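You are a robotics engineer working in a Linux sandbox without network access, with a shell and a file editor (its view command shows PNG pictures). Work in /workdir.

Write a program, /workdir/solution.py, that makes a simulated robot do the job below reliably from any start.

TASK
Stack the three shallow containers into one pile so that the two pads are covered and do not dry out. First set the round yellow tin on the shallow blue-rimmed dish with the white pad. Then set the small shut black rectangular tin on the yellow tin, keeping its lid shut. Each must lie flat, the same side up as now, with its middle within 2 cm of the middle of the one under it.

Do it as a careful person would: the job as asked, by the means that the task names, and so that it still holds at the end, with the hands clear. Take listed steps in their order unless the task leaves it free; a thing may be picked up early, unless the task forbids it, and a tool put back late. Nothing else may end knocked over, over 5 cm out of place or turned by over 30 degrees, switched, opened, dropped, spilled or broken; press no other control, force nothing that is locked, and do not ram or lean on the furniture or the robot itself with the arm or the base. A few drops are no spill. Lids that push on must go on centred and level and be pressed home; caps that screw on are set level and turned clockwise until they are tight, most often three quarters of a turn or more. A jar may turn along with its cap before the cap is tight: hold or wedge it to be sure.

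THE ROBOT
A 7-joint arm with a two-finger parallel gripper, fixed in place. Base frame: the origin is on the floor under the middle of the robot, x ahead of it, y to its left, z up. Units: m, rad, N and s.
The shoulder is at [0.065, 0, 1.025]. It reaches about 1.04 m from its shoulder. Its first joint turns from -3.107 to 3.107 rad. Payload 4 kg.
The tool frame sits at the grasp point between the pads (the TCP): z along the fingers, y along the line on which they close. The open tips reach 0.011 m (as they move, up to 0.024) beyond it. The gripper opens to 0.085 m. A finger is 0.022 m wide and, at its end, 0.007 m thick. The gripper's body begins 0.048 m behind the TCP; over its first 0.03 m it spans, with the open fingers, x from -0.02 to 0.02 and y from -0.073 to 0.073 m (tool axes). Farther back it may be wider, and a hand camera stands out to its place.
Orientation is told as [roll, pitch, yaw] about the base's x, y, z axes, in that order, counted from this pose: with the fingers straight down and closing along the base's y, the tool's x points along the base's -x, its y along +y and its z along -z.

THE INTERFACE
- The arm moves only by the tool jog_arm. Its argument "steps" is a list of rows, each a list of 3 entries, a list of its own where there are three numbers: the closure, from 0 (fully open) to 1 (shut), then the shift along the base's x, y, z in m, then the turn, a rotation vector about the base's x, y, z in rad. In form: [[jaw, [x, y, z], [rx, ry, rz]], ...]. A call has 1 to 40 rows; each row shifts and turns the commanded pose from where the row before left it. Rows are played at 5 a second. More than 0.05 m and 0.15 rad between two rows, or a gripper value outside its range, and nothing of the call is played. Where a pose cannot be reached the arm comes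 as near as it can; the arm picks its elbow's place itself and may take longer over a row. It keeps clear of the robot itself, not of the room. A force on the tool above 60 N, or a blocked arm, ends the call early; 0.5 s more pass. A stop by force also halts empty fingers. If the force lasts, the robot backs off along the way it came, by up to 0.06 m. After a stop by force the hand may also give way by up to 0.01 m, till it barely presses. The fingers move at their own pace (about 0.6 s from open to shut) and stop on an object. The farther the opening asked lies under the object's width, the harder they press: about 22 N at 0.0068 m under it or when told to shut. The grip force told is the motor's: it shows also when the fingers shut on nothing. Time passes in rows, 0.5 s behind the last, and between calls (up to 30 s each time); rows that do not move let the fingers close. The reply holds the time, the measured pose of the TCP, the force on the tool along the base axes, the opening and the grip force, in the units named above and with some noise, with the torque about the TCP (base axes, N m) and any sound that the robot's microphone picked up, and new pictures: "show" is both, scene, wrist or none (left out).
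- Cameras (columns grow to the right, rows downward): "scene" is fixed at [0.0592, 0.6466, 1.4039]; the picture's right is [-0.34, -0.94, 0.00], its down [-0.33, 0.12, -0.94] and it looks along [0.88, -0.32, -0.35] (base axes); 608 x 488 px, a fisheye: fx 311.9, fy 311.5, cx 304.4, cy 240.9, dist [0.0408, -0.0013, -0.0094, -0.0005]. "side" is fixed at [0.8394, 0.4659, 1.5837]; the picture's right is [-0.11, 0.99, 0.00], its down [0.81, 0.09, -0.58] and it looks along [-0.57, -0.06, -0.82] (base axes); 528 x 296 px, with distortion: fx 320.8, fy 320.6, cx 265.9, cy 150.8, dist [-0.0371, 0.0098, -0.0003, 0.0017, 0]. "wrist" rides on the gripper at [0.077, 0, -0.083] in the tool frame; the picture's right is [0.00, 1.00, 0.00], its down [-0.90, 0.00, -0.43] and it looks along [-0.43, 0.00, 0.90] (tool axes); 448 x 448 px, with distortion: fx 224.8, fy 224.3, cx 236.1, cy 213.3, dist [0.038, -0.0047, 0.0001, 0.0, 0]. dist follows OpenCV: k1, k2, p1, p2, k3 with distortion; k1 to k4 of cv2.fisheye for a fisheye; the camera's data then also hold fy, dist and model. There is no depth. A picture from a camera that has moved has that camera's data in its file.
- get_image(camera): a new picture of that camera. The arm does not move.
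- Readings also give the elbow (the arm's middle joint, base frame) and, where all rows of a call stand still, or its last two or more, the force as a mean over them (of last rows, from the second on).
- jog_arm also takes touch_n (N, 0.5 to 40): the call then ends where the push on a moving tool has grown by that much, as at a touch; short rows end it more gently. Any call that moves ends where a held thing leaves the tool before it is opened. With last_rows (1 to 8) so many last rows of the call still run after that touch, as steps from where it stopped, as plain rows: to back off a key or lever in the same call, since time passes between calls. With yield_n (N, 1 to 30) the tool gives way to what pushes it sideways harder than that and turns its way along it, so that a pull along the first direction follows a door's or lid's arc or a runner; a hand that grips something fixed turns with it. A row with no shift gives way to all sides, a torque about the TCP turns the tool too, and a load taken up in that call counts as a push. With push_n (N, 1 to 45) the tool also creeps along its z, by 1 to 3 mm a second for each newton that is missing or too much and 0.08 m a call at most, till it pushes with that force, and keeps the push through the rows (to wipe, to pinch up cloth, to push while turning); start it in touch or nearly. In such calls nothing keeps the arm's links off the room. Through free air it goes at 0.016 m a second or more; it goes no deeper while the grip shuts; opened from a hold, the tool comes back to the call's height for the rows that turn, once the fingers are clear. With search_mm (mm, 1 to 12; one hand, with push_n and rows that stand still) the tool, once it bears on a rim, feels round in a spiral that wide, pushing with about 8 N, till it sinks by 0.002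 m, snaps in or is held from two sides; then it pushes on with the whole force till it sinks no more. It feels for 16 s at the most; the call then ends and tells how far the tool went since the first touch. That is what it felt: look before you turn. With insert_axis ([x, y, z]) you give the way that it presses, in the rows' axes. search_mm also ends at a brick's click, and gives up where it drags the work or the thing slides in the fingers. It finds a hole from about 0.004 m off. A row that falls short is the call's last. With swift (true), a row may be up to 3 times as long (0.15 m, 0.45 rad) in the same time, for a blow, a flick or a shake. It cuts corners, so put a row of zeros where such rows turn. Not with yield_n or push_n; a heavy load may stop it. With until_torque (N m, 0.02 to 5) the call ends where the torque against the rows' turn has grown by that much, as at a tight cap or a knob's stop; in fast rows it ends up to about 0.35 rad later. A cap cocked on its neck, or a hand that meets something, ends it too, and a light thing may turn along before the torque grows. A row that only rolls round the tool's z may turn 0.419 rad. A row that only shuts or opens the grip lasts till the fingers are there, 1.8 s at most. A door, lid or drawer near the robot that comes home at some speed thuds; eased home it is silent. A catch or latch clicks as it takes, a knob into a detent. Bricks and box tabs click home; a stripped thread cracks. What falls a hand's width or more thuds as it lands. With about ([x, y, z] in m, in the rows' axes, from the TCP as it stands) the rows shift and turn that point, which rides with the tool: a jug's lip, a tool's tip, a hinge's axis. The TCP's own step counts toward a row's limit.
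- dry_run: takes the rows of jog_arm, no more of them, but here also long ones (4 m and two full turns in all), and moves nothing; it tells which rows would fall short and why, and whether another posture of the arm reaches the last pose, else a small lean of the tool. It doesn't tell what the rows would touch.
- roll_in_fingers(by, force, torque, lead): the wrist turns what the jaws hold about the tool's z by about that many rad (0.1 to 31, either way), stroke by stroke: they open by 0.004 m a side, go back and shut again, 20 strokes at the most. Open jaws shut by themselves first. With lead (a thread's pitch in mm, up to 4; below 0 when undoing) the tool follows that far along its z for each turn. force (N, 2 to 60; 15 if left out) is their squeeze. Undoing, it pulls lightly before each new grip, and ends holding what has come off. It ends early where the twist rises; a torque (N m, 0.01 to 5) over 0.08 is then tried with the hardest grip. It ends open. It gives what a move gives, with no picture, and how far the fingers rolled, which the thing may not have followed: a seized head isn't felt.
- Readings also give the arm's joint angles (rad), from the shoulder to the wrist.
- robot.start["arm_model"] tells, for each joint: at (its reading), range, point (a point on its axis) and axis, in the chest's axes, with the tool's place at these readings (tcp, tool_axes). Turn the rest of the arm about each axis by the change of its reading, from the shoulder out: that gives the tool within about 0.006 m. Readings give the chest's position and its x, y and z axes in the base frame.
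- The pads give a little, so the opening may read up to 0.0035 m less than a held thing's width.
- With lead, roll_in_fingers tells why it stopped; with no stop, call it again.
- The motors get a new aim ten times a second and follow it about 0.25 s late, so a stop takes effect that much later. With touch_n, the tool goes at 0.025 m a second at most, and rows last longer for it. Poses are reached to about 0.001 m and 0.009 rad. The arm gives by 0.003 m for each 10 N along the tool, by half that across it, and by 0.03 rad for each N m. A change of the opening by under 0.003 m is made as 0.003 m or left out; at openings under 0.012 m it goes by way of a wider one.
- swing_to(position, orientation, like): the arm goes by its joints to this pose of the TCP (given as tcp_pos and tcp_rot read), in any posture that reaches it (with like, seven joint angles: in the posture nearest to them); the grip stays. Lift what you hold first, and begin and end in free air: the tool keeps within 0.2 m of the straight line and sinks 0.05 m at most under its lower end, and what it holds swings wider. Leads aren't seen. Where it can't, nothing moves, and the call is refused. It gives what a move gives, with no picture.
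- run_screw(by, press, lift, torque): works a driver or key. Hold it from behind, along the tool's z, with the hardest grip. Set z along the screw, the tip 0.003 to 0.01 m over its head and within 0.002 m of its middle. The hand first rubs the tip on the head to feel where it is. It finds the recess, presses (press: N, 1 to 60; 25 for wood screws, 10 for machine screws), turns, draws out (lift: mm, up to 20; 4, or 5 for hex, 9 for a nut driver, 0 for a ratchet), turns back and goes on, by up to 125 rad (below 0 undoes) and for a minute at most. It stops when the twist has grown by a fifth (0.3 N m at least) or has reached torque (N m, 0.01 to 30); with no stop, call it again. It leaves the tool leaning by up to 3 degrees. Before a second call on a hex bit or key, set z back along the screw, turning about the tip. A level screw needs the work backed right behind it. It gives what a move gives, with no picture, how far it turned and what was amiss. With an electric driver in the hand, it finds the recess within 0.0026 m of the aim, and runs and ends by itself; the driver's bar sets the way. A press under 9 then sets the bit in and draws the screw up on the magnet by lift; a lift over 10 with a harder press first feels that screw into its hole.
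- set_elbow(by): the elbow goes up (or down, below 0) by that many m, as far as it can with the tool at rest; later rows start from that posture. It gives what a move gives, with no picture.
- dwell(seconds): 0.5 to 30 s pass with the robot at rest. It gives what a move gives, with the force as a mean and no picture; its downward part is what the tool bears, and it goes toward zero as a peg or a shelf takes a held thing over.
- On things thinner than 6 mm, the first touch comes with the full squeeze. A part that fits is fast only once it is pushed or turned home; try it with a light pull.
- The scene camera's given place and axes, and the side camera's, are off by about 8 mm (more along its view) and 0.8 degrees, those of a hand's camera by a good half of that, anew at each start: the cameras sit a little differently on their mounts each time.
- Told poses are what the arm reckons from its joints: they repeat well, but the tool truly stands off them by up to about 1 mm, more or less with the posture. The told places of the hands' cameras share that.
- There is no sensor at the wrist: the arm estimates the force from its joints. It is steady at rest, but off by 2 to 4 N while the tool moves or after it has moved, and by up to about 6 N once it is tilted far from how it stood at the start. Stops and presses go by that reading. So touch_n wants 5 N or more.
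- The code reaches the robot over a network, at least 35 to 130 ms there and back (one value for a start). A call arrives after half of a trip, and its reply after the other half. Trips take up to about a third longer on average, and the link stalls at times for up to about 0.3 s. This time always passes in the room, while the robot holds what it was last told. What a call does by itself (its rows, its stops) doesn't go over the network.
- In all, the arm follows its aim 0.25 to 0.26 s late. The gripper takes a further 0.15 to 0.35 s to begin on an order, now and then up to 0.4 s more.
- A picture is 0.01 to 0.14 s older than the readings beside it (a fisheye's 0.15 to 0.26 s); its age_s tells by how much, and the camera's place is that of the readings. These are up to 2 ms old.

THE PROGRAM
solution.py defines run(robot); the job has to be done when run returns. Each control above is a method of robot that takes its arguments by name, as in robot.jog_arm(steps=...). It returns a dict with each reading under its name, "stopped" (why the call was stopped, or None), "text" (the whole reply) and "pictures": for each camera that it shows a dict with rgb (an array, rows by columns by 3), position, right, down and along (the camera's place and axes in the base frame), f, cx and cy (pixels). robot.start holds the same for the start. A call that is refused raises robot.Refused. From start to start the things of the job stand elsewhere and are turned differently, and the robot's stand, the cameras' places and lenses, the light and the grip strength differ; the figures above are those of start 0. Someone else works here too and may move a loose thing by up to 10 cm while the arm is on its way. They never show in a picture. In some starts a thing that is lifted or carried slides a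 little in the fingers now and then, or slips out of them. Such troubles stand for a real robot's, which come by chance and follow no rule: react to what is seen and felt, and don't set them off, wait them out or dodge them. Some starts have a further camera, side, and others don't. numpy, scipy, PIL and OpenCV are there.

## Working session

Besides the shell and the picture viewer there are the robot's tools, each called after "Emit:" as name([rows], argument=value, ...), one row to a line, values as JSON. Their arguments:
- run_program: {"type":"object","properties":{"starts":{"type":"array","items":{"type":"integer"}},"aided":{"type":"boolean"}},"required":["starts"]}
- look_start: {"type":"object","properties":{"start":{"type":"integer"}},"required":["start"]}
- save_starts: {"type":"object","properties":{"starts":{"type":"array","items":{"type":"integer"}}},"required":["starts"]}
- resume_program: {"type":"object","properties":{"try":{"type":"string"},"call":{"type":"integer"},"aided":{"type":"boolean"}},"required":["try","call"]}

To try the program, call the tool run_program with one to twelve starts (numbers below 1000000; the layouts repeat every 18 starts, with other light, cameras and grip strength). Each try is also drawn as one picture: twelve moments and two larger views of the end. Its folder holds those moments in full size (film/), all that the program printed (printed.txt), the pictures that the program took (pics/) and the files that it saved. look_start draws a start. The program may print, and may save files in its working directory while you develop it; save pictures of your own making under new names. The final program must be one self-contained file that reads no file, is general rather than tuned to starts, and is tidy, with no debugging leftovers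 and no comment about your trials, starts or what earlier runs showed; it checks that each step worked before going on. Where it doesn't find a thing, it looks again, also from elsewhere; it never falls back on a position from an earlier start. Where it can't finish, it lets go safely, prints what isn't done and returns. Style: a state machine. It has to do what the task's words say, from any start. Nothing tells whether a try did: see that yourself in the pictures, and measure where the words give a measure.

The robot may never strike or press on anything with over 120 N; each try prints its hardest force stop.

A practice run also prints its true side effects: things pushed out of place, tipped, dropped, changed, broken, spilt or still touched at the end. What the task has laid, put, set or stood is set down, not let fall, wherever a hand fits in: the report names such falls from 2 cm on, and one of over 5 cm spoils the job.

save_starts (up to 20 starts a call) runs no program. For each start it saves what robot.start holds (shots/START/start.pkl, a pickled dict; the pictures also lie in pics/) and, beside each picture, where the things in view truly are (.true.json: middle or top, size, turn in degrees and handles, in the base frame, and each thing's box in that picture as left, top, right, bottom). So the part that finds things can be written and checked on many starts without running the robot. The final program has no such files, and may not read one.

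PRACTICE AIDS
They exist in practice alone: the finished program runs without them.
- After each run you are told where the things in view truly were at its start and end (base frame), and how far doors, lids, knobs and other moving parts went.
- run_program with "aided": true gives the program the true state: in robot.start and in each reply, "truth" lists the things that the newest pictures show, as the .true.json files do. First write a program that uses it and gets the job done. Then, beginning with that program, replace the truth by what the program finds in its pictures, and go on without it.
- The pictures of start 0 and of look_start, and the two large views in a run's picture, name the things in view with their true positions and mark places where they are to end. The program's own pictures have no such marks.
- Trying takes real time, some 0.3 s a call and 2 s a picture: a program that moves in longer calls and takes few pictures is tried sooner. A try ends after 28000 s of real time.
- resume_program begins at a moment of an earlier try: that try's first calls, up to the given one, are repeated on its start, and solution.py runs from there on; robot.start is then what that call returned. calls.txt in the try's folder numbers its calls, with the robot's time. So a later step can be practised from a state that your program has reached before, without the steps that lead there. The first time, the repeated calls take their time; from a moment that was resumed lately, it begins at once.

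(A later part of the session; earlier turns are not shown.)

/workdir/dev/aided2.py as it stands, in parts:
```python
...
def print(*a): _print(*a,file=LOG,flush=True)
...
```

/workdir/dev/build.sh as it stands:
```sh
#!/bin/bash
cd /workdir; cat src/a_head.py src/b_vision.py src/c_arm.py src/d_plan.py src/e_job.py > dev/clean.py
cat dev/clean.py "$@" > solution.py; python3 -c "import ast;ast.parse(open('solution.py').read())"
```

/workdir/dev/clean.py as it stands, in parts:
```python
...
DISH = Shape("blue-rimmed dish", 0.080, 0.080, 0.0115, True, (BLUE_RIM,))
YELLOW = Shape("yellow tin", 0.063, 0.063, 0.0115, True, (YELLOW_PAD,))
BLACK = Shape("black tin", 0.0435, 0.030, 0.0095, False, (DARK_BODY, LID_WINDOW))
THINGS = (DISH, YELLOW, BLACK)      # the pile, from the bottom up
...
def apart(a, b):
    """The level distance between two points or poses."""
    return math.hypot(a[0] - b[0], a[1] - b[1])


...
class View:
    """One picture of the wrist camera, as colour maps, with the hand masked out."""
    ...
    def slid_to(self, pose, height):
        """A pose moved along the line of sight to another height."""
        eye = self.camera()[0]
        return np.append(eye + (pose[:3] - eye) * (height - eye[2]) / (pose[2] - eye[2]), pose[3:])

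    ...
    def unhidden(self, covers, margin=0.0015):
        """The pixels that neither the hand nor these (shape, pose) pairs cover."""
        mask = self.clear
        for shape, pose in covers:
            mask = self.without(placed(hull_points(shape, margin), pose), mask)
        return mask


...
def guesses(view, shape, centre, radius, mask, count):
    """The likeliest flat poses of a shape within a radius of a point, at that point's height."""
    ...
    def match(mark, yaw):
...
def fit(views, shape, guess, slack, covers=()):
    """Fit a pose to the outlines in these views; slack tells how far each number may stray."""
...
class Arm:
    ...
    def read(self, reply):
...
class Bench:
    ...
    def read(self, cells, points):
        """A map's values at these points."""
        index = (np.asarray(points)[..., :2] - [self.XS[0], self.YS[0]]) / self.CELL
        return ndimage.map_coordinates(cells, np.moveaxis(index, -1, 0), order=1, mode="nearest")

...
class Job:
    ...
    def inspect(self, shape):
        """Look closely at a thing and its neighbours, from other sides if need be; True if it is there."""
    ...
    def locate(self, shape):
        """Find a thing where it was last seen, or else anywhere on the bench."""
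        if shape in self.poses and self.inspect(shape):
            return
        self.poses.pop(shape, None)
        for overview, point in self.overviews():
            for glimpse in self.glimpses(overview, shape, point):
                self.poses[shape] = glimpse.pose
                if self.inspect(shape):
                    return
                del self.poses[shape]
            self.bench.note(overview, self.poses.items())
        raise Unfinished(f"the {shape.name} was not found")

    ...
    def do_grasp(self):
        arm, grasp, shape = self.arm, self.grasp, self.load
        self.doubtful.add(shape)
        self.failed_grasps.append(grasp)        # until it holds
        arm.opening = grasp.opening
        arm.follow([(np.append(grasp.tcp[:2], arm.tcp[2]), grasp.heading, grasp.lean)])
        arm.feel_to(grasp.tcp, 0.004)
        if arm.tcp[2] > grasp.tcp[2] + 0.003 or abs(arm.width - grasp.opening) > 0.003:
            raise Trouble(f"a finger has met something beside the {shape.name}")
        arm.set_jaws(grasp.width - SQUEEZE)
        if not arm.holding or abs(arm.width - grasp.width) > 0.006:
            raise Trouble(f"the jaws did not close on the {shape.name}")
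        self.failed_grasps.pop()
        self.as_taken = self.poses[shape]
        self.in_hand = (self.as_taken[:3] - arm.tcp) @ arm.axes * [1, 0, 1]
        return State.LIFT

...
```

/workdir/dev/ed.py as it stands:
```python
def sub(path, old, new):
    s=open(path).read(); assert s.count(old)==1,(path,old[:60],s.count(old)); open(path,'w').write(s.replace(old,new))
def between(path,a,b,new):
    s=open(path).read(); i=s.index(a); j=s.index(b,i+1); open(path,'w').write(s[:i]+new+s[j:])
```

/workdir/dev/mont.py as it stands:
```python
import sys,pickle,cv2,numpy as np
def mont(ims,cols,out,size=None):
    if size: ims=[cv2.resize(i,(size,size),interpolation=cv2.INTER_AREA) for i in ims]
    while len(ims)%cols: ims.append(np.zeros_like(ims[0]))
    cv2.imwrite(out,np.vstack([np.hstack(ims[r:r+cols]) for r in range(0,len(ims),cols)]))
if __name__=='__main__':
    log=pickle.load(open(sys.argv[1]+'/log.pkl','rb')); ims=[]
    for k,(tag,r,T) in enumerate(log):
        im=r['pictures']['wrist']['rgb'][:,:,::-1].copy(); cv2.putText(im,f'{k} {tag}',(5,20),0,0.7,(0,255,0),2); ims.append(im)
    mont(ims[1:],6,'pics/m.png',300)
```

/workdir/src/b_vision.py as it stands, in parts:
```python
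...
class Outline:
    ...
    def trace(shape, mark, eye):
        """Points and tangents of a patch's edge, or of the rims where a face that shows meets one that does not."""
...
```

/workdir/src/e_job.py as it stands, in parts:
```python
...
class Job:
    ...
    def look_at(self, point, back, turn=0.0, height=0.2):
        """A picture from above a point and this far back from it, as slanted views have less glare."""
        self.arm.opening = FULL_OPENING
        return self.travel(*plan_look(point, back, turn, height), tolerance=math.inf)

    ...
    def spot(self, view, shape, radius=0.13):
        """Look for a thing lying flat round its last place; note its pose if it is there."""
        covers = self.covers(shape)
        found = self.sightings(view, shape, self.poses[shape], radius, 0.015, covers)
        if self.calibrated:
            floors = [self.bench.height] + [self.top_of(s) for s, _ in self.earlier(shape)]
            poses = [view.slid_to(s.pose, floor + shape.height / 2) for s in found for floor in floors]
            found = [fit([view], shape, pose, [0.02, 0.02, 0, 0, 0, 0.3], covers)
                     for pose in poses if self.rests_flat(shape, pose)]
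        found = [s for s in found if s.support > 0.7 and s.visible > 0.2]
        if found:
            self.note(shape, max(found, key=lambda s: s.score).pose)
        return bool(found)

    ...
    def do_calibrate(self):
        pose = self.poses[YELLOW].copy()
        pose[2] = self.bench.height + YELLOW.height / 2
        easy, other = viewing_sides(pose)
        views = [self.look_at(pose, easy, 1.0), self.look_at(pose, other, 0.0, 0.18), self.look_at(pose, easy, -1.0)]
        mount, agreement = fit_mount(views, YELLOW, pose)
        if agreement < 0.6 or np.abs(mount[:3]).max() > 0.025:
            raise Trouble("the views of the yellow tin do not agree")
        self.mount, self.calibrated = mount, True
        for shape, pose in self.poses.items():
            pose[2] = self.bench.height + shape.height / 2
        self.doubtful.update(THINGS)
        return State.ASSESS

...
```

```bash
cd /workdir && python3 - <<'E'
import sys; sys.path.insert(0,'dev')
from ed import *
sub('src/e_job.py','''        views = [self.look_at(pose, easy, 1.0), self.look_at(pose, other, 0.0, 0.18), self.look_at(pose, easy, -1.0)]
''','''        looks = ((easy, 1.0, 0.2), (other, 0.0, 0.18), (easy, -1.0, 0.2), (easy, 0.0, 0.2))
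        views = [self.look_at(pose, *look) for look in looks]
''')
E
dev/build.sh dev/trace.py; grep -l "blocked" runs/*/trace.txt; grep -n -B8 -A8 "!! Trouble.*blocked" runs/009_start22/trace.txt | grep -v "cand\|view" | cut -c1-170 | sed 's/ F \[[^]]*\]//' | head -40; python3 - <<'E'
import glob,re,numpy as np
for pat in ('runs/013*','runs/014*','runs/012*','runs/009_start22'):
    Q=np.array([[float(x) for x in m.split(',')] for f in glob.glob(pat+'/trace.txt') for m in re.findall(r' q \[([^\]]*)\]',open(f).read())[3:]])
    print(pat,Q.min(0),Q.max(0))
E
```

```text
runs/008_start11/trace.txt
runs/009_start22/trace.txt
2572-   1901.4 tcp [0.2693 0.7616 0.9427] h 13 l 43 w 0.0852 gf 0.0 q [1.7, 1.3, 0.9, 0.3, -0.2, 1.4, -1.2]  
2575-mount [0. 0. 0. 0. 0. 0.] bench 0.8509050355608413
2576-== 1901.4 do_recover load=None base=None
2577-== 1901.4 do_survey load=None base=None
2578-   1904.9 tcp [0.2349 0.6337 1.0126] h 35 l 37 w 0.0852 gf 0.0 q [1.7, 0.6, 0.4, 1.4, 0.4, 0.8, -1.1] stopped in row 6: the arm was blocked (arm ne
2579:!! Trouble stopped in row 6: the arm was blocked (arm near the robot's body); the commanded pose is now the measured one
2580-== 1904.9 do_recover load=None base=None
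2581-   1905.8 tcp [0.2343 0.6347 1.0093] h 35 l 37 w 0.0852 gf 0.1 q [1.7, 0.6, 0.4, 1.4, 0.4, 0.8, -1.1]  
runs/013* [-2.5 -1.2 -2.6  0.5 -0.9  0.3 -1.6] [1.9 1.2 1.  2.2 0.7 1.6 1.7]
runs/014* [ 0.  -0.1 -1.2  0.3 -0.5  0.4 -1.6] [1.9 1.2 1.  2.  0.8 1.6 1.6]
runs/012* [-0.2 -0.2 -1.1  0.3 -0.4  0.4 -1.3] [1.8 1.2 1.  2.  0.4 1.6 1.5]
runs/009_start22 [ 0.4 -0.1 -0.8  0.1 -0.5  0.6 -1.3] [1.7 1.3 1.  1.8 0.4 1.5 1.3]
```

```bash
cd /workdir && python3 - <<'E'
import sys; sys.path.insert(0,'dev')
from ed import *
sub('src/e_job.py','''        if shape in self.poses and self.inspect(shape):
            return
''','''        self.doubtful.add(shape)
        if shape in self.poses and self.inspect(shape):
            return
''')
E
dev/build.sh dev/trace.py; cat > dev/t13.py <<'E'
import sys,glob,pickle,re,numpy as np
sys.path.insert(0,'dev')
from clean import *
R=[]
for d in sorted(glob.glob('runs/01[1234]_start*')+glob.glob('runs/009_start*')):
    if 'Done' not in open(d+'/printed.txt').read(): continue
    P=pickle.load(open(d+'/log.pkl','rb')); L=P['views']; poses={s:P['poses'][s.name] for s in THINGS}
    V=[View(v['picture'],v['tcp'],v['axes'],v['width'],v['mount']) for v in L[-2:]]
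    r=[]
    for i,s in enumerate(THINGS):
        cov=[(t,poses[t]) for t in THINGS[i+1:]]
        r.append(fit(V,s,poses[s],[0.02,0.02,0.003,0,0,0.3],cov).support)
    R.append(r)
    if min(r)<0.85: print(d,np.round(r,2))
R=np.array(R); print(len(R),R.min(0),R.mean(0))
# failed spots of things that were truly near the aim and flat
n=0
for d in sorted(glob.glob('runs/01[34]_start*')):
    st=''
    for l in open(d+'/trace.txt'):
        if l.startswith('=='): st=l.split()[2]
        m=re.match(r'   spot (.*) False \[(\S+) (\S+) (\S+).*truth \[(\S+), (\S+), (\S+)\] tilt (\d+)',l)
        if m and st not in('do_feel_bench',) and int(m.group(8))<3: print(d[14:],st,m.group(1),'off %.0f'%(1000*np.hypot(float(m.group(2))-float(m.group(5)),float(m.group(3))-float(m.group(6)))),end='; ')
E
python3 dev/t13.py
```

```text
runs/009_start20 [1.   0.95 0.85]
runs/011_start0 [0.98 0.99 0.84]
runs/011_start2 [0.91 0.95 0.81]
43 [0.90909091 0.88607595 0.8125    ] [0.98199693 0.98059154 0.94137597]
36 do_carry blue-rimmed dish off 2; 36 do_assess black tin off 57; 36 do_assess black tin off 57; 36 do_assess black tin off 57; 36 do_assess black tin off 2; 45 do_carry blue-rimmed dish off 0; 47 do_carry blue-rimmed dish off 1; 54 do_carry blue-rimmed dish off 2; 
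```

```bash
cd /workdir && cat > dev/t14.py <<'E'
import sys,glob,pickle,re,numpy as np,cv2
sys.path.insert(0,'dev')
from mont import mont
ims=[]
for d in sorted(glob.glob(sys.argv[1])):
    st='';T=open(d+'/trace.txt').read().split('\n')
    for i,l in enumerate(T):
        if l.startswith('=='): st=l.split()[2]
        if l.startswith('   view'): k=int(l.split()[1])
        if st=='do_carry' and re.match(r'   spot .* False',l):
            L=pickle.load(open(d+'/log.pkl','rb'))['views']
            im=L[k]['picture']['rgb'][:,:,::-1].copy(); cv2.putText(im,'%s %d'%(d[-7:],k),(5,20),0,0.7,(0,255,0),2); ims.append(im)
            print(d,k,T[i-1][:150]); print('   next:',[x[:40] for x in T[i+1:i+14] if x.startswith('   spot')][:2])
mont(ims[:6],3,'pics/m.png')
E
python3 dev/t14.py 'runs/01[134]_start*'
```

```text
runs/011_start5 34      cand blue-rimmed dish [0.4217 0.4208 0.8538 0 0 0] v0.81 s0.95
   next: ['   spot blue-rimmed dish True [0.4218 0.', '   spot blue-rimmed dish True [0.4229 0.']
runs/013_start36 17      cand blue-rimmed dish [0.5128 0.4337 0.8521 0 0 0] v0.62 s0.60
   next: ['   spot blue-rimmed dish True [0.5158 0.']
runs/014_start45 18      cand blue-rimmed dish [0.5095 0.3939 0.8546 0 0 0] v0.83 s0.85
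   next: ['   spot blue-rimmed dish True [0.5097 0.', '   spot blue-rimmed dish True [0.5101 0.']
runs/014_start47 26      cand blue-rimmed dish [0.4354 0.3592 0.8564 0 0 0] v0.65 s0.58
   next: ['   spot yellow tin True [0.4371 0.3621 0', '   spot blue-rimmed dish True [0.4364 0.']
runs/014_start54 17      cand blue-rimmed dish [0.5170 0.4347 0.8536 0 0 0] v0.62 s0.63
   next: ['   spot blue-rimmed dish True [0.5190 0.', '   spot blue-rimmed dish True [0.5172 0.']
```

View /workdir/pics/m.png

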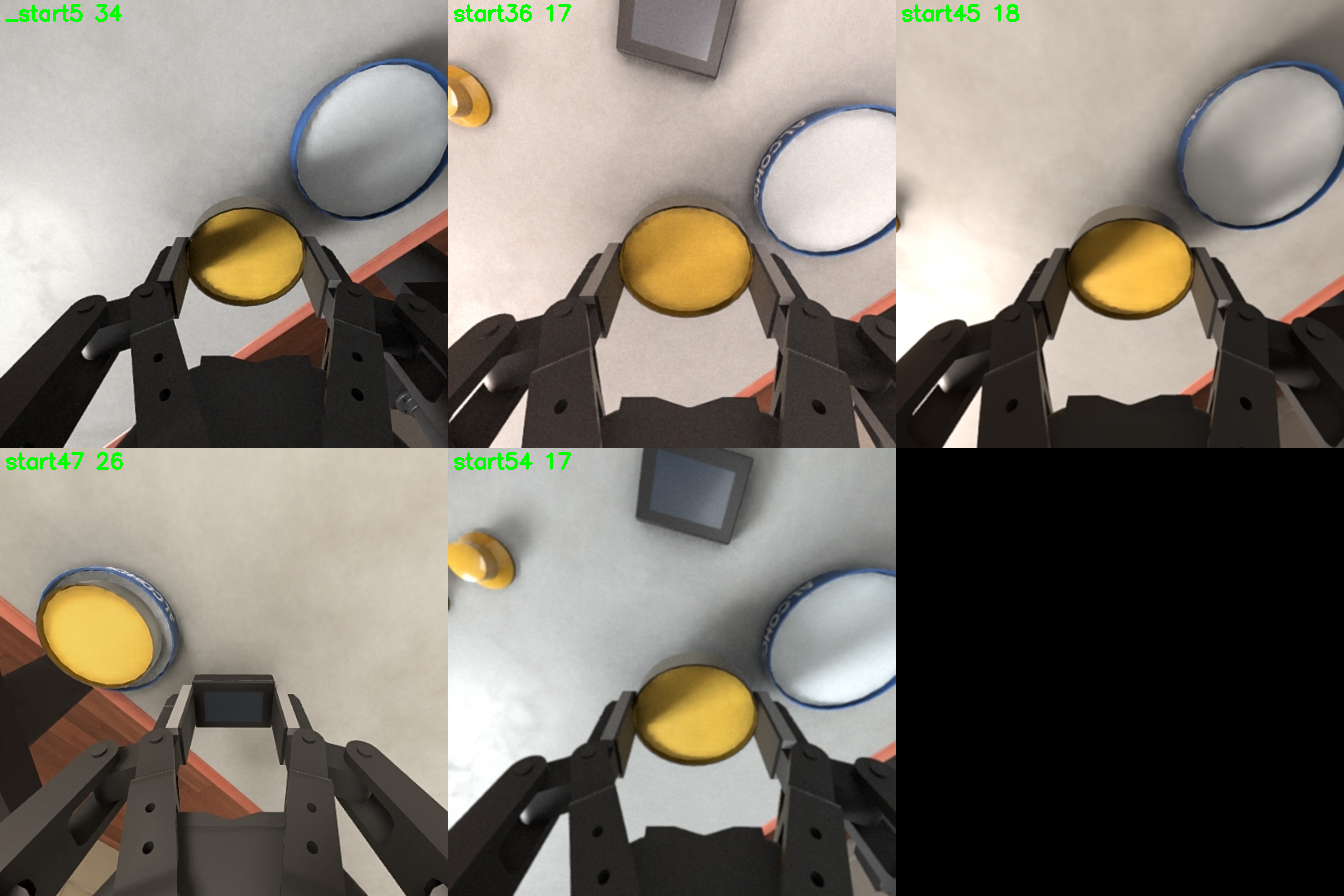

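```bash
cd /workdir && cat > dev/t15.py <<'E'
import sys,glob,pickle,re,numpy as np
sys.path.insert(0,'dev')
from clean import *
true=[];false=[]
for d in sorted(glob.glob('runs/01[134]_start*')):
    P=pickle.load(open(d+'/log.pkl','rb')); L=P['views']; T=open(d+'/trace.txt').read().split('\n')
    zb=float([x for x in T if x.startswith('mount')][-1].split()[-1]); st=''
    for l in T:
        if l.startswith('=='): st=l.split()[2]
        if l.startswith('   view') and st in('do_carry','do_lift','do_approach'):
            k=int(l.split()[1]); v=L[k]; V=View(v['picture'],v['tcp'],v['axes'],v['width'],v['mount'])
            t=np.array(v['truth']['alcohol pad dish']['centre']); y=np.array([*v['truth']['oil pad tin']['centre'],0,0,0])
            b=v['truth']['pick tin']; cov=[(YELLOW,y),(BLACK,np.array([*b['centre'],0,0,np.radians(b['yaw'])]))]
            c=np.append(v['tcp'][:2],zb+DISH.height/2)
            for g in guesses(V,DISH,c,0.2,V.unhidden(cov),3):
                s=fit([V],DISH,g,[0.02,0.02,0.015,0,0,0.3],cov)
                if s.visible<0.2: continue
                s=fit([V],DISH,V.slid_to(s.pose,c[2]),[0.02,0.02,0,0,0,0.3],cov)
                if s.visible<0.2: continue
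                e=apart(s.pose,t)
                (true if e<0.008 else false).append((round(s.support,2),round(s.visible,2),d[14:],k,st[3:6],round(e*1000)))
print(len(true),len(false)); print(sorted(t for t in true if t[4]=='car')[:10]); print(sorted(false)[-8:])
E
python3 dev/t15.py
```

```text
175 152
[(np.float64(0.38), np.float64(0.6), '36', 17, 'car', 4), (np.float64(0.4), np.float64(0.62), '54', 17, 'car', 2), (np.float64(0.51), np.float64(0.81), '45', 18, 'car', 2), (np.float64(0.59), np.float64(0.67), '47', 26, 'car', 3), (np.float64(0.61), np.float64(0.79), '5', 34, 'car', 3), (np.float64(0.71), np.float64(0.44), '45', 20, 'car', 2), (np.float64(0.71), np.float64(0.5), '12', 47, 'car', 4), (np.float64(0.73), np.float64(0.31), '36', 18, 'car', 3), (np.float64(0.73), np.float64(0.31), '36', 18, 'car', 3), (np.float64(0.76), np.float64(0.52), '48', 35, 'car', 3)]
[(np.float64(0.25), np.float64(0.25), '49', 17, 'car', 86), (np.float64(0.3), np.float64(0.21), '35', 30, 'app', 84), (np.float64(0.3), np.float64(0.21), '36', 24, 'lif', 84), (np.float64(0.3), np.float64(0.21), '39', 18, 'car', 80), (np.float64(0.3), np.float64(0.21), '54', 17, 'car', 84), (np.float64(0.31), np.float64(0.27), '31', 15, 'app', 90), (np.float64(0.43), np.float64(0.29), '54', 18, 'car', 10), (np.float64(0.47), np.float64(0.31), '54', 18, 'car', 11)]
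```

```bash
cd /workdir && python3 - <<'E'
import sys; sys.path.insert(0,'dev')
from ed import *
sub('src/e_job.py','''        found = [s for s in found if s.support > 0.7 and s.visible > 0.2]
''','''        enough = 0.55 if shape is DISH else 0.7     # a tin that fits less well may be leaning
        found = [s for s in found if s.support > enough and s.visible > 0.2]
''')
E
dev/build.sh dev/trace.py
```

```text
(no output)
```

Emit:
run_program(starts=[55,56,57,58,59,60,61,62,63,64,65,66], aided=true)

```text
start 55: the program ran to its end; ended at 110 s after 50 calls; force stops 0; side effects: none; picture: runs/015_start55/film.png
truly, at the start (base frame, m): oil pad tin middle [0.465, 0.521, 0.856], turned -167.0 degrees; alcohol pad dish middle [0.548, 0.309, 0.856], turned -106.0 degrees; pick tin middle [0.485, 0.415, 0.854], turned -105.0 degrees; pick tin lid middle [0.484, 0.415, 0.86], turned to -0.0 degrees (shut 0.0, open 120.0)
truly, at the end (base frame, m): oil pad tin middle [0.548, 0.31, 0.867], turned 123.0 degrees; alcohol pad dish middle [0.548, 0.309, 0.856], turned -106.0 degrees; pick tin middle [0.548, 0.31, 0.877], turned -109.0 degrees; pick tin lid middle [0.548, 0.31, 0.883], turned to -0.0 degrees (shut 0.0, open 120.0); gold control knob middle [0.754, 0.451, 0.857], turned -45.0 degrees; guitar pick middle [0.881, 0.316, 0.851], turned -35.0 degrees; guitar pick middle [0.931, 0.265, 0.851], turned 85.0 degrees
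truly, parts that move: pick tin lid turns from 0 (shut) to 120 (open) degrees: -0 at the start, -0 to -0 on the way, -0 at the end
Done: yellow tin 1 mm off centre, black tin 2 mm off centre

start 56: the program ran to its end; ended at 130 s after 49 calls; force stops 0; side effects: none; picture: runs/015_start56/film.png
truly, at the start (base frame, m): oil pad tin middle [0.167, 0.71, 0.856], turned 85.0 degrees; alcohol pad dish middle [0.525, 0.205, 0.856], turned -81.0 degrees; pick tin middle [0.581, 0.094, 0.854], turned -60.0 degrees; pick tin lid middle [0.581, 0.093, 0.86], turned to -0.0 degrees (shut 0.0, open 120.0)
truly, at the end (base frame, m): oil pad tin middle [0.524, 0.207, 0.867], turned -24.0 degrees; alcohol pad dish middle [0.525, 0.205, 0.856], turned -81.0 degrees; pick tin middle [0.524, 0.205, 0.877], turned -14.0 degrees; pick tin lid middle [0.524, 0.204, 0.883], turned to -0.0 degrees (shut 0.0, open 120.0); gold control knob middle [0.648, 0.415, 0.857], turned -45.0 degrees; gold control knob middle [0.478, 0.58, 0.857], turned -45.0 degrees; gold control knob middle [0.466, 0.622, 0.857], turned -45.0 degrees
truly, parts that move: pick tin lid turns from 0 (shut) to 120 (open) degrees: -0 at the start, -0 to -0 on the way, -0 at the end; meter key slides from 0 (shut) to 2 (open) mm: -0 at the start, -0 to -0 on the way, -0 at the end; neck tone pot shaft turns from 0 (shut) to 300 (open) degrees: 95 at the start, 95 to 95 on the way, 95 at the end; scale key slides from 0 (shut) to 2 (open) mm: -0 at the start, -0 to -0 on the way, -0 at the end; vibrato arm turns from 0 (shut) to 130 (open) degrees: 0 at the start, 0 to 0 on the way, 0 at the end
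Done: yellow tin 3 mm off centre, black tin 3 mm off centre

start 57: the program ran to its end; ended at 161 s after 72 calls; force stops 0; side effects: none; picture: runs/015_start57/film.png
truly, at the start (base frame, m): oil pad tin middle [0.356, 0.522, 0.856], turned 81.0 degrees; alcohol pad dish middle [0.546, 0.424, 0.856], turned 30.0 degrees; pick tin middle [0.701, 0.13, 0.854], turned -160.0 degrees
truly, at the end (base frame, m): oil pad tin middle [0.546, 0.426, 0.867], turned -10.0 degrees; alcohol pad dish middle [0.546, 0.425, 0.856], turned 30.0 degrees; pick tin middle [0.546, 0.424, 0.877], turned 3.0 degrees; pick tin lid middle [0.546, 0.424, 0.883], turned to -0.0 degrees (shut 0.0, open 120.0); gold control knob middle [0.548, 0.651, 0.857], turned -45.0 degrees; gold control knob middle [0.537, 0.693, 0.857], turned -45.0 degrees; gold control knob middle [0.719, 0.486, 0.857], turned -45.0 degrees; gold control knob middle [0.498, 0.753, 0.857], turned -45.0 degrees; tone link middle [0.671, 0.739, 0.905]; neck tone pot middle [0.661, 0.77, 0.914], turned -73.0 degrees; felt oil dauber middle [0.374, 0.842, 0.877], turned -10.0 degrees; bridge tone pot middle [0.731, 0.738, 0.913], turned -83.0 degrees; guitar pick middle [0.846, 0.351, 0.851], turned -35.0 degrees; earth braid middle [0.756, 0.716, 0.918]; polishing cloth middle [0.693, 0.784, 0.9], its own corners [[0.584, 0.828, 0.852], [0.719, 0.619, 0.901], [0.815, 0.784, 0.901], [0.673, 0.916, 0.901]], 95% lying open; neck link middle [0.677, 0.794, 0.908]
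truly, parts that move: pick tin lid turns from 0 (shut) to 120 (open) degrees: -0 at the start, -0 to -0 on the way, -0 at the end; vibrato arm turns from 0 (shut) to 130 (open) degrees: 0 at the start, 0 to 0 on the way, 0 at the end
LIFT: stopped in row 5: the held thing left the tool; the commanded pose is now the measured one
CARRY: stopped in row 7: the held thing left the tool; the commanded pose is now the measured one
LIFT: stopped in row 5: the held thing left the tool; the commanded pose is now the measured one
Done: yellow tin 1 mm off centre, black tin 2 mm off centre

start 58: the program ran to its end; ended at 193 s after 85 calls; force stops 0; side effects: none; picture: runs/015_start58/film.png
truly, at the start (base frame, m): oil pad tin middle [0.307, 0.699, 0.856], turned 172.0 degrees; alcohol pad dish middle [0.447, 0.424, 0.856], turned -91.0 degrees; pick tin middle [0.646, 0.204, 0.854], turned 69.0 degrees; pick tin lid middle [0.647, 0.204, 0.86], turned to -0.0 degrees (shut 0.0, open 120.0)
truly, at the end (base frame, m): oil pad tin middle [0.447, 0.424, 0.867], turned 74.0 degrees; alcohol pad dish middle [0.447, 0.424, 0.856], turned -91.0 degrees; pick tin middle [0.446, 0.424, 0.877], turned -171.0 degrees; pick tin lid middle [0.446, 0.424, 0.883], turned to -0.0 degrees (shut 0.0, open 120.0); gold control knob middle [0.648, 0.486, 0.857], turned -45.0 degrees; gold control knob middle [0.478, 0.651, 0.857], turned -45.0 degrees; gold control knob middle [0.466, 0.693, 0.857], turned -45.0 degrees; gold control knob middle [0.427, 0.753, 0.857], turned -45.0 degrees; tone link middle [0.6, 0.739, 0.905]; guitar pick middle [0.775, 0.351, 0.851], turned -35.0 degrees; neck tone pot shaft middle [0.579, 0.767, 0.932], turned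 to 95.0 degrees (shut 0.0, open 300.0); neck tone pot middle [0.59, 0.77, 0.914], turned -73.0 degrees; earth braid middle [0.685, 0.716, 0.918]; bridge tone pot middle [0.66, 0.738, 0.913], turned -83.0 degrees; polishing cloth middle [0.622, 0.784, 0.9], its own corners [[0.513, 0.828, 0.852], [0.648, 0.619, 0.901], [0.744, 0.784, 0.901], [0.603, 0.916, 0.901]], 95% lying open; bridge link middle [0.684, 0.741, 0.913]
truly, parts that move: pick tin lid turns from 0 (shut) to 120 (open) degrees: -0 at the start, -0 to 0.3 on the way, -0 at the end; neck tone pot shaft turns from 0 (shut) to 300 (open) degrees: 95 at the start, 95 to 95 on the way, 95 at the end; vibrato arm turns from 0 (shut) to 130 (open) degrees: 0 at the start, 0 to 0 on the way, 0 at the end
CARRY: stopped in row 9: the held thing left the tool; the commanded pose is now the measured one
LIFT: stopped in row 5: the held thing left the tool; the commanded pose is now the measured one
LIFT: stopped in row 6: the held thing left the tool; the commanded pose is now the measured one
LIFT: the black tin has slipped out
LIFT: stopped in row 6: the held thing left the tool; the commanded pose is now the measured one
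Done: yellow tin 1 mm off centre, black tin 1 mm off centre

start 59: the program ran to its end; ended at 157 s after 65 calls; force stops 0; side effects: none; picture: runs/015_start59/film.png
truly, at the start (base frame, m): oil pad tin middle [0.211, 0.629, 0.856], turned -102.0 degrees; alcohol pad dish middle [0.423, 0.422, 0.856], turned -66.0 degrees; pick tin middle [0.769, 0.263, 0.854], turned 85.0 degrees; pick tin lid middle [0.769, 0.263, 0.86], turned to -0.0 degrees (shut 0.0, open 120.0)
truly, at the end (base frame, m): oil pad tin middle [0.424, 0.425, 0.867], turned 102.0 degrees; alcohol pad dish middle [0.423, 0.422, 0.856], turned -66.0 degrees; pick tin middle [0.424, 0.424, 0.877], turned -169.0 degrees; pick tin lid middle [0.424, 0.424, 0.883], turned to -0.0 degrees (shut 0.0, open 120.0); gold control knob middle [0.648, 0.486, 0.857], turned -45.0 degrees; gold control knob middle [0.478, 0.651, 0.857], turned -45.0 degrees; gold control knob middle [0.466, 0.693, 0.857], turned -45.0 degrees; gold control knob middle [0.427, 0.753, 0.857], turned -45.0 degrees; tone link middle [0.6, 0.739, 0.905]; neck tone pot middle [0.59, 0.77, 0.914], turned -73.0 degrees; earth braid middle [0.685, 0.716, 0.918]; bridge tone pot middle [0.66, 0.738, 0.913], turned -83.0 degrees; polishing cloth middle [0.622, 0.784, 0.9], its own corners [[0.513, 0.828, 0.852], [0.648, 0.619, 0.901], [0.744, 0.784, 0.901], [0.603, 0.916, 0.901]], 95% lying open; neck link middle [0.606, 0.794, 0.908]; vibrato arm middle [0.766, 0.666, 0.942], turned to 0.0 degrees (shut 0.0, open 130.0); bridge volume pot middle [0.698, 0.753, 0.941], turned -41.0 degrees
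truly, parts that move: pick tin lid turns from 0 (shut) to 120 (open) degrees: -0 at the start, -0 to 2.9 on the way, -0 at the end; vibrato arm turns from 0 (shut) to 130 (open) degrees: 0 at the start, 0 to 0 on the way, 0 at the end; meter key slides from 0 (shut) to 2 (open) mm: -0 at the start, -0 to -0 on the way, -0 at the end; vibrato rocker turns from -2 (shut) to 12 (open) degrees: -0 at the start, -0 to -0 on the way, -0 at the end
CARRY: stopped in row 10: the held thing left the tool; the commanded pose is now the measured one
CARRY: stopped in row 20: the held thing left the tool; the commanded pose is now the measured one
Done: yellow tin 2 mm off centre, black tin 1 mm off centre

start 60: the program ran to its end; ended at 138 s after 64 calls; force stops 0; side effects: none; picture: runs/015_start60/film.png
truly, at the start (base frame, m): oil pad tin middle [0.268, 0.512, 0.856], turned 2.0 degrees; alcohol pad dish middle [0.45, 0.492, 0.856], turned -22.0 degrees; pick tin middle [0.691, 0.26, 0.854], turned -38.0 degrees
truly, at the end (base frame, m): oil pad tin middle [0.448, 0.493, 0.867], turned -73.0 degrees; alcohol pad dish middle [0.45, 0.492, 0.856], turned -22.0 degrees; pick tin middle [0.449, 0.491, 0.877], turned 13.0 degrees; pick tin lid middle [0.449, 0.491, 0.883], turned to -0.0 degrees (shut 0.0, open 120.0); gold control knob middle [0.442, 0.615, 0.857], turned -45.0 degrees; gold control knob middle [0.431, 0.658, 0.857], turned -45.0 degrees; gold control knob middle [0.613, 0.451, 0.857], turned -45.0 degrees; tone link middle [0.565, 0.703, 0.905]; gold control knob middle [0.392, 0.718, 0.857], turned -45.0 degrees; neck tone pot middle [0.555, 0.735, 0.914], turned -73.0 degrees; bridge tone pot middle [0.625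, 0.703, 0.913], turned -83.0 degrees; earth braid middle [0.65, 0.681, 0.918]; polishing cloth middle [0.587, 0.749, 0.9], its own corners [[0.478, 0.793, 0.852], [0.613, 0.584, 0.901], [0.709, 0.749, 0.901], [0.567, 0.881, 0.901]], 95% lying open; bridge link middle [0.648, 0.706, 0.913]; neck link middle [0.571, 0.759, 0.908]; bridge volume pot middle [0.663, 0.718, 0.941], turned -41.0 degrees
truly, parts that move: pick tin lid turns from 0 (shut) to 120 (open) degrees: -0 at the start, -0 to -0 on the way, -0 at the end; vibrato arm turns from 0 (shut) to 130 (open) degrees: 0 at the start, 0 to 0 on the way, 0 at the end; vibrato rocker turns from -2 (shut) to 12 (open) degrees: -0 at the start, -0 to -0 on the way, -0 at the end
CARRY: stopped in row 7: the held thing left the tool; the commanded pose is now the measured one
LIFT: stopped in row 5: the held thing left the tool; the commanded pose is now the measured one
Done: yellow tin 2 mm off centre, black tin 2 mm off centre

start 61: the program ran to its end; ended at 109 s after 47 calls; force stops 0; side effects: none; picture: runs/015_start61/film.png
truly, at the start (base frame, m): oil pad tin middle [0.423, 0.604, 0.856], turned 49.0 degrees; alcohol pad dish middle [0.506, 0.351, 0.856], turned 116.0 degrees; pick tin middle [0.418, 0.394, 0.854], turned -128.0 degrees; pick tin lid middle [0.417, 0.394, 0.86], turned to -0.0 degrees (shut 0.0, open 120.0)
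truly, at the end (base frame, m): oil pad tin middle [0.506, 0.351, 0.867], turned -23.0 degrees; alcohol pad dish middle [0.506, 0.351, 0.856], turned 116.0 degrees; pick tin middle [0.507, 0.352, 0.877], turned -129.0 degrees; pick tin lid middle [0.506, 0.352, 0.883], turned to -0.0 degrees (shut 0.0, open 120.0); gold control knob middle [0.684, 0.451, 0.857], turned -45.0 degrees; gold control knob middle [0.513, 0.615, 0.857], turned -45.0 degrees; gold control knob middle [0.502, 0.658, 0.857], turned -45.0 degrees; guitar pick middle [0.811, 0.316, 0.851], turned -35.0 degrees; guitar pick middle [0.861, 0.265, 0.851], turned 85.0 degrees; bridge tone pot middle [0.696, 0.703, 0.913], turned -83.0 degrees; vibrato arm middle [0.801, 0.631, 0.942], turned to 0.0 degrees (shut 0.0, open 130.0); polishing cloth middle [0.658, 0.749, 0.9], its own corners [[0.549, 0.793, 0.852], [0.683, 0.584, 0.901], [0.78, 0.749, 0.901], [0.638, 0.881, 0.901]], 95% lying open; bridge volume pot middle [0.733, 0.718, 0.941], turned -41.0 degrees; vibrato rocker middle [0.804, 0.661, 0.925], turned to -0.0 degrees (shut -2.0, open 12.0)
truly, parts that move: pick tin lid turns from 0 (shut) to 120 (open) degrees: -0 at the start, -0 to -0 on the way, -0 at the end; vibrato arm turns from 0 (shut) to 130 (open) degrees: 0 at the start, 0 to 0 on the way, 0 at the end; vibrato rocker turns from -2 (shut) to 12 (open) degrees: -0 at the start, -0 to -0 on the way, -0 at the end
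Done: yellow tin 0 mm off centre, black tin 1 mm off centre

start 62: the program ran to its end; ended at 105 s after 49 calls; force stops 0; side effects: none; picture: runs/015_start62/film.png
truly, at the start (base frame, m): oil pad tin middle [0.337, 0.515, 0.856], turned -76.0 degrees; alcohol pad dish middle [0.404, 0.398, 0.856], turned 71.0 degrees; pick tin middle [0.506, 0.355, 0.854], turned -30.0 degrees; pick tin lid middle [0.506, 0.354, 0.86], turned to -0.0 degrees (shut 0.0, open 120.0); gold control knob middle [0.478, 0.58, 0.857], turned -45.0 degrees; gold control knob middle [0.467, 0.622, 0.857], turned -45.0 degrees; gold control knob middle [0.648, 0.415, 0.857], turned -45.0 degrees; gold control knob middle [0.428, 0.682, 0.857], turned -45.0 degrees
truly, at the end (base frame, m): oil pad tin middle [0.403, 0.4, 0.867], turned -140.0 degrees; alcohol pad dish middle [0.404, 0.398, 0.856], turned 71.0 degrees; pick tin middle [0.403, 0.398, 0.877], turned 13.0 degrees; pick tin lid middle [0.403, 0.398, 0.883], turned to -0.0 degrees (shut 0.0, open 120.0); gold control knob middle [0.478, 0.58, 0.857], turned -45.0 degrees; gold control knob middle [0.467, 0.622, 0.857], turned -45.0 degrees; gold control knob middle [0.648, 0.415, 0.857], turned -45.0 degrees; gold control knob middle [0.428, 0.682, 0.857], turned -45.0 degrees; tone link middle [0.601, 0.668, 0.905]; neck tone pot middle [0.59, 0.699, 0.914], turned -73.0 degrees; bridge tone pot middle [0.66, 0.667, 0.913], turned -83.0 degrees; earth braid middle [0.685, 0.645, 0.918]; polishing cloth middle [0.623, 0.713, 0.9], its own corners [[0.514, 0.757, 0.852], [0.648, 0.548, 0.901], [0.745, 0.713, 0.901], [0.603, 0.845, 0.901]], 95% lying open; neck link middle [0.607,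 0.723, 0.908]; felt oil dauber middle [0.304, 0.771, 0.877], turned -10.0 degrees; bridge volume pot middle [0.698, 0.682, 0.941], turned -41.0 degrees
truly, parts that move: pick tin lid turns from 0 (shut) to 120 (open) degrees: -0 at the start, -0 to -0 on the way, -0 at the end; vibrato arm turns from 0 (shut) to 130 (open) degrees: 0 at the start, 0 to 0 on the way, 0 at the end
Done: yellow tin 2 mm off centre, black tin 2 mm off centre

start 63: the program ran to its end; ended at 132 s after 58 calls; force stops 0; side effects: none; picture: runs/015_start63/film.png
truly, at the start (base frame, m): oil pad tin middle [0.413, 0.533, 0.856], turned 143.0 degrees; alcohol pad dish middle [0.511, 0.394, 0.856], turned 110.0 degrees; pick tin middle [0.764, 0.125, 0.854], turned 127.0 degrees; pick tin lid middle [0.765, 0.126, 0.86], turned to -0.0 degrees (shut 0.0, open 120.0)
truly, at the end (base frame, m): oil pad tin middle [0.512, 0.395, 0.867], turned 75.0 degrees; alcohol pad dish middle [0.511, 0.394, 0.856], turned 110.0 degrees; pick tin middle [0.512, 0.394, 0.877], turned -177.0 degrees; pick tin lid middle [0.512, 0.394, 0.883], turned to -0.0 degrees (shut 0.0, open 120.0); gold control knob middle [0.684, 0.451, 0.857], turned -45.0 degrees; gold control knob middle [0.513, 0.615, 0.857], turned -45.0 degrees; gold control knob middle [0.502, 0.658, 0.857], turned -45.0 degrees; guitar pick middle [0.811, 0.316, 0.851], turned -35.0 degrees; tone link middle [0.636, 0.703, 0.905]; gold control knob middle [0.463, 0.718, 0.857], turned -45.0 degrees; bridge tone pot middle [0.696, 0.703, 0.913], turned -83.0 degrees; neck tone pot middle [0.625, 0.735, 0.914], turned -73.0 degrees; vibrato arm middle [0.801, 0.631, 0.942], turned to 0.0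 degrees (shut 0.0, open 130.0); polishing cloth middle [0.658, 0.749, 0.9], its own corners [[0.549, 0.793, 0.852], [0.683, 0.584, 0.901], [0.78, 0.749, 0.901], [0.638, 0.881, 0.901]], 95% lying open; guitar pick middle [0.861, 0.265, 0.851], turned 85.0 degrees; bridge volume pot middle [0.733, 0.718, 0.941], turned -41.0 degrees
truly, parts that move: pick tin lid turns from 0 (shut) to 120 (open) degrees: -0 at the start, -0 to -0 on the way, -0 at the end; vibrato arm turns from 0 (shut) to 130 (open) degrees: 0 at the start, 0 to 0 on the way, 0 at the end; vibrato rocker turns from -2 (shut) to 12 (open) degrees: -0 at the start, -0 to -0 on the way, -0 at the end
CARRY: stopped in row 7: the held thing left the tool; the commanded pose is now the measured one
Done: yellow tin 0 mm off centre, black tin 1 mm off centre

start 64: the program ran to its end; ended at 127 s after 50 calls; force stops 0; side effects: none; picture: runs/015_start64/film.png
truly, at the start (base frame, m): oil pad tin middle [0.378, 0.561, 0.856], turned 97.0 degrees; alcohol pad dish middle [0.73, 0.343, 0.856], turned -15.0 degrees; pick tin middle [0.716, 0.181, 0.854], turned 72.0 degrees
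truly, at the end (base frame, m): oil pad tin middle [0.73, 0.344, 0.867], turned 22.0 degrees; alcohol pad dish middle [0.73, 0.343, 0.856], turned -15.0 degrees; pick tin middle [0.73, 0.343, 0.877], turned 158.0 degrees; pick tin lid middle [0.73, 0.343, 0.883], turned to -0.0 degrees (shut 0.0, open 120.0); gold control knob middle [0.719, 0.486, 0.857], turned -45.0 degrees; guitar pick middle [0.846, 0.351, 0.851], turned -35.0 degrees; guitar pick middle [0.896, 0.301, 0.851], turned 85.0 degrees; gold control knob middle [0.548, 0.651, 0.857], turned -45.0 degrees; gold control knob middle [0.537, 0.693, 0.857], turned -45.0 degrees; vibrato arm middle [0.837, 0.667, 0.942], turned to 0.0 degrees (shut 0.0, open 130.0); earth braid middle [0.756, 0.716, 0.918]; tone link middle [0.671, 0.739, 0.905]; bridge tone pot middle [0.731, 0.738, 0.913], turned -83.0 degrees; vibrato rocker middle [0.84, 0.696, 0.925], turned to -0.0 degrees (shut -2.0, open 12.0); bridge link middle [0.754, 0.741, 0.913]; guitar pick middle [1.005, 0.327, 0.853], turned 155.0 degrees
truly, parts that move: pick tin lid turns from 0 (shut) to 120 (open) degrees: -0 at the start, -0 to -0 on the way, -0 at the end; vibrato arm turns from 0 (shut) to 130 (open) degrees: 0 at the start, 0 to 0 on the way, 0 at the end; vibrato rocker turns from -2 (shut) to 12 (open) degrees: -0 at the start, -0 to -0 on the way, -0 at the end
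Done: yellow tin 1 mm off centre, black tin 1 mm off centre

start 65: the program ran to its end; ended at 136 s after 54 calls; force stops 0; side effects: none; picture: runs/015_start65/film.png
truly, at the start (base frame, m): oil pad tin middle [0.189, 0.692, 0.856], turned 112.0 degrees; alcohol pad dish middle [0.436, 0.362, 0.856], turned 145.0 degrees; pick tin middle [0.677, 0.274, 0.854], turned -156.0 degrees
truly, at the end (base frame, m): oil pad tin middle [0.435, 0.36, 0.867], turned 85.0 degrees; alcohol pad dish middle [0.436, 0.362, 0.856], turned 145.0 degrees; pick tin middle [0.436, 0.36, 0.877], turned -84.0 degrees; pick tin lid middle [0.436, 0.36, 0.883], turned to -0.0 degrees (shut 0.0, open 120.0); gold control knob middle [0.684, 0.451, 0.857], turned -45.0 degrees; gold control knob middle [0.513, 0.615, 0.857], turned -45.0 degrees; gold control knob middle [0.502, 0.658, 0.857], turned -45.0 degrees; gold control knob middle [0.463, 0.718, 0.857], turned -45.0 degrees; guitar pick middle [0.811, 0.316, 0.851], turned -35.0 degrees; tone link middle [0.636, 0.703, 0.905]; neck tone pot middle [0.625, 0.735, 0.914], turned -73.0 degrees; bridge tone pot middle [0.696, 0.703, 0.913], turned -83.0 degrees; polishing cloth middle [0.658, 0.749, 0.9], its own corners [[0.549, 0.793, 0.852], [0.683, 0.584, 0.901], [0.78, 0.749, 0.901], [0.638, 0.881, 0.901]], 95% lying open
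truly, parts that move: pick tin lid turns from 0 (shut) to 120 (open) degrees: -0 at the start, -0 to -0 on the way, -0 at the end; meter key slides from 0 (shut) to 2 (open) mm: -0 at the start, -0 to -0 on the way, -0 at the end; vibrato arm turns from 0 (shut) to 130 (open) degrees: 0 at the start, 0 to 0 on the way, 0 at the end; scale key slides from 0 (shut) to 2 (open) mm: -0 at the start, -0 to -0 on the way, -0 at the end; vibrato rocker turns from -2 (shut) to 12 (open) degrees: -0 at the start, -0 to -0 on the way, -0 at the end
APPROACH: the black tin has been moved
Done: yellow tin 2 mm off centre, black tin 2 mm off centre

start 66: the program ran to its end; ended at 119 s after 49 calls; force stops 0; side effects: none; picture: runs/015_start66/film.png
truly, at the start (base frame, m): oil pad tin middle [0.316, 0.712, 0.856], turned 162.0 degrees; alcohol pad dish middle [0.388, 0.431, 0.856], turned -164.0 degrees; pick tin middle [0.624, 0.171, 0.854], turned 126.0 degrees; pick tin lid middle [0.625, 0.171, 0.86], turned to -0.0 degrees (shut 0.0, open 120.0)
truly, at the end (base frame, m): oil pad tin middle [0.389, 0.431, 0.867], turned 93.0 degrees; alcohol pad dish middle [0.388, 0.431, 0.856], turned -164.0 degrees; pick tin middle [0.389, 0.43, 0.877], turned -165.0 degrees; pick tin lid middle [0.389, 0.431, 0.883], turned to -0.0 degrees (shut 0.0, open 120.0); gold control knob middle [0.478, 0.651, 0.857], turned -45.0 degrees; gold control knob middle [0.648, 0.486, 0.857], turned -45.0 degrees; gold control knob middle [0.466, 0.693, 0.857], turned -45.0 degrees; gold control knob middle [0.427, 0.753, 0.857], turned -45.0 degrees; tone link middle [0.6, 0.739, 0.905]; neck tone pot middle [0.59, 0.77, 0.914], turned -73.0 degrees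; bridge tone pot middle [0.66, 0.738, 0.913], turned -83.0 degrees; guitar pick middle [0.775, 0.351, 0.851], turned -35.0 degrees; earth braid middle [0.685, 0.716, 0.918]; polishing cloth middle [0.622, 0.784, 0.9], its own corners [[0.513, 0.828, 0.852], [0.648, 0.619, 0.901], [0.744, 0.784, 0.901], [0.603, 0.916, 0.901]], 95% lying open; neck link middle [0.606, 0.794, 0.908]; felt oil dauber middle [0.304, 0.842, 0.877], turned -10.0 degrees
truly, parts that move: pick tin lid turns from 0 (shut) to 120 (open) degrees: -0 at the start, -0 to -0 on the way, -0 at the end; meter key slides from 0 (shut) to 2 (open) mm: -0 at the start, -0 to -0 on the way, -0 at the end; vibrato arm turns from 0 (shut) to 130 (open) degrees: 0 at the start, 0 to 0 on the way, 0 at the end
Done: yellow tin 0 mm off centre, black tin 1 mm off centre
```

```bash
cd /workdir && grep -A1 "do_lift\|^grasp" runs/015_start58/trace.txt | grep -v "^--" | cut -c1-150 | sed 's/ q \[[^]]*\]//; s/np.float64//g' | grep -v do_grasp; grep -B1 "do_lift" runs/015_start58/trace.txt | grep tcp | cut -c1-80; cat > dev/slips.py <<'E'
import glob,re,collections
C=collections.Counter(); per=[]
for d in sorted(glob.glob('runs/01[345]_start*')+glob.glob('runs/009_start*')):
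    T=open(d+'/trace.txt').read().split('\n'); seq=[]; load=None
    for i,l in enumerate(T):
        if l.startswith('=='):
            st=l.split()[2]; load=re.search(r'load=(\w+)',l).group(1)
            if st=='do_lift': t0=float(l.split()[1]); gf=re.search(r'gf (\S+)',T[i-1]).group(1); seq.append(load[0])
        if l.startswith('!!') and ('left the tool' in l or 'slipped' in l):
            t=[x for x in T[:i] if ' tcp [' in x][-1].split()[0]; seq[-1]+='!%.1f'%(float(t)-t0)
    if any('!' in s for s in seq): print(d[14:],'gf',gf,' '.join(seq))
    else: per.append(gf)
print(len(per),'without; gf',sorted(per))
E
python3 dev/slips.py
```

```text
grasp Grasp(tcp=array([0.3066199 , 0.69464218, 0.87111845]), heading=(1.2360527693531351), lean=(0.18), width=0.063, opening=0.079
== 66.1 do_lift load=yellow tin base=blue-rimmed dish
     67.7 tcp [0.3066 0.6946 0.8950] h 71 l 10 w 0.0624 gf 22.6 F [0.1, -0.3, -1.5]  
grasp Grasp(tcp=array([0.34631516, 0.61354486, 0.86944747]), heading=(1.1408898096419726), lean=(0.0), width=0.063, opening=0.079)
== 81.6 do_lift load=yellow tin base=blue-rimmed dish
     83.2 tcp [0.3456 0.6130 0.8926] h 66 l -0 w 0.0532 gf 0.1 F [1.1, -0.2, -0.2] stopped in row 5: the held 
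grasp Grasp(tcp=array([0.34493262, 0.61318948, 0.86944747]), heading=(1.1425344733020308), lean=(0.0), width=0.063, opening=0.079)
== 94.4 do_lift load=yellow tin base=blue-rimmed dish
     96.0 tcp [0.3445 0.6123 0.8931] h 65 l -0 w 0.0624 gf 22.4 F [0.2, 1.1, -0.6]  
grasp Grasp(tcp=array([0.64634944, 0.2031455 , 0.87303995]), heading=-0.3612979818797724, lean=(0.0), width=0.0435, opening=0.0595)
== 119.0 do_lift load=black tin base=yellow tin
    120.4 tcp [0.6458 0.2034 0.9082] h -21 l -0 w 0.0332 gf 0.1 F [0.6, 0.1, -2.4] stopped in row 6: the held 
grasp Grasp(tcp=array([0.64749502, 0.20201791, 0.87303995]), heading=-0.4057138101241974, lean=(0.0), width=0.0435, opening=0.0595)
== 131.7 do_lift load=black tin base=yellow tin
    133.6 tcp [0.6474 0.2014 0.9083] h -23 l 0 w 0.0352 gf 0.6 F [0.2, 0.1, 0.9]  
grasp Grasp(tcp=array([0.64971898, 0.20100219, 0.87303995]), heading=-0.4394142058300905, lean=(0.0), width=0.0435, opening=0.0595)
== 144.8 do_lift load=black tin base=yellow tin
    146.5 tcp [0.6499 0.2009 0.9085] h -25 l 0 w 0.0332 gf 0.1 F [0.0, -0.2, 0.3] stopped in row 6: the held t
grasp Grasp(tcp=array([0.64855641, 0.19666733, 0.87303995]), heading=-0.5545881303232467, lean=(0.0), width=0.0435, opening=0.0595)
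== 160.0 do_lift load=black tin base=yellow tin
    161.9 tcp [0.6486 0.1967 0.9081] h -32 l -1 w 0.044 gf 26.1 F [0.4, -0.3, -0.4]  
     66.1 tcp [0.3067 0.6945 0.8712] h 71 l 11 w 0.0624 gf 22.7 F [-0.7, -0.4, 3
     81.6 tcp [0.3465 0.6132 0.8693] h 66 l 0 w 0.0628 gf 23.5 F [0.5, 0.0, 2.9]
     94.4 tcp [0.3444 0.6122 0.8698] h 65 l 0 w 0.0624 gf 23.1 F [0.7, -0.9, 3.3
    119.0 tcp [0.6459 0.2029 0.8732] h -21 l 0 w 0.044 gf 25.7 F [1.2, 1.0, 3.3]
    131.7 tcp [0.6474 0.2012 0.8729] h -23 l -0 w 0.044 gf 25.6 F [1.0, 0.7, 0.3
    144.8 tcp [0.6500 0.2012 0.8730] h -25 l -0 w 0.044 gf 24.9 F [0.2, 0.1, 0.4
    160.0 tcp [0.6485 0.1973 0.8729] h -32 l 0 w 0.044 gf 25.9 F [-1.0, -0.1, 2.
15 gf 32.2 y!1.6 y!1.7 y!5.0 y b
24 gf 35.6 y b!4.0 b!3.8 b
28 gf 20.8 y!1.6 y!3.5 y b
32 gf 29.6 y!1.4 y b
35 gf 23.7 y!6.7 b
36 gf 27.9 y!9.3 y!2.9 b!1.8 b!3.4 b
45 gf 27.9 y b!4.0 b
47 gf 33.6 y!3.8 y b
53 gf 27.9 y b!4.4 b
57 gf 21.5 y!1.9 y!3.4 y!1.7 y b
58 gf 25.9 y!4.1 y!1.6 y b!1.4 b!1.9 b!1.7 b
59 gf 43.2 y!4.2 y!6.3 y b
60 gf 40.7 y!3.5 y!1.8 y b
63 gf 38.8 y b!3.9 b
34 without; gf ['19.6', '20.2', '22.1', '24.3', '24.7', '25.6', '25.7', '26.6', '27.4', '27.8', '28.9', '28.9', '29.2', '30.9', '31.9', '32.3', '32.7', '33.6', '33.6', '35.3', '36.6', '36.6', '36.6', '37.0', '38.0', '38.4', '38.8', '39.9', '39.9', '40.1', '40.4', '40.6', '41.5', '42.8']
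```

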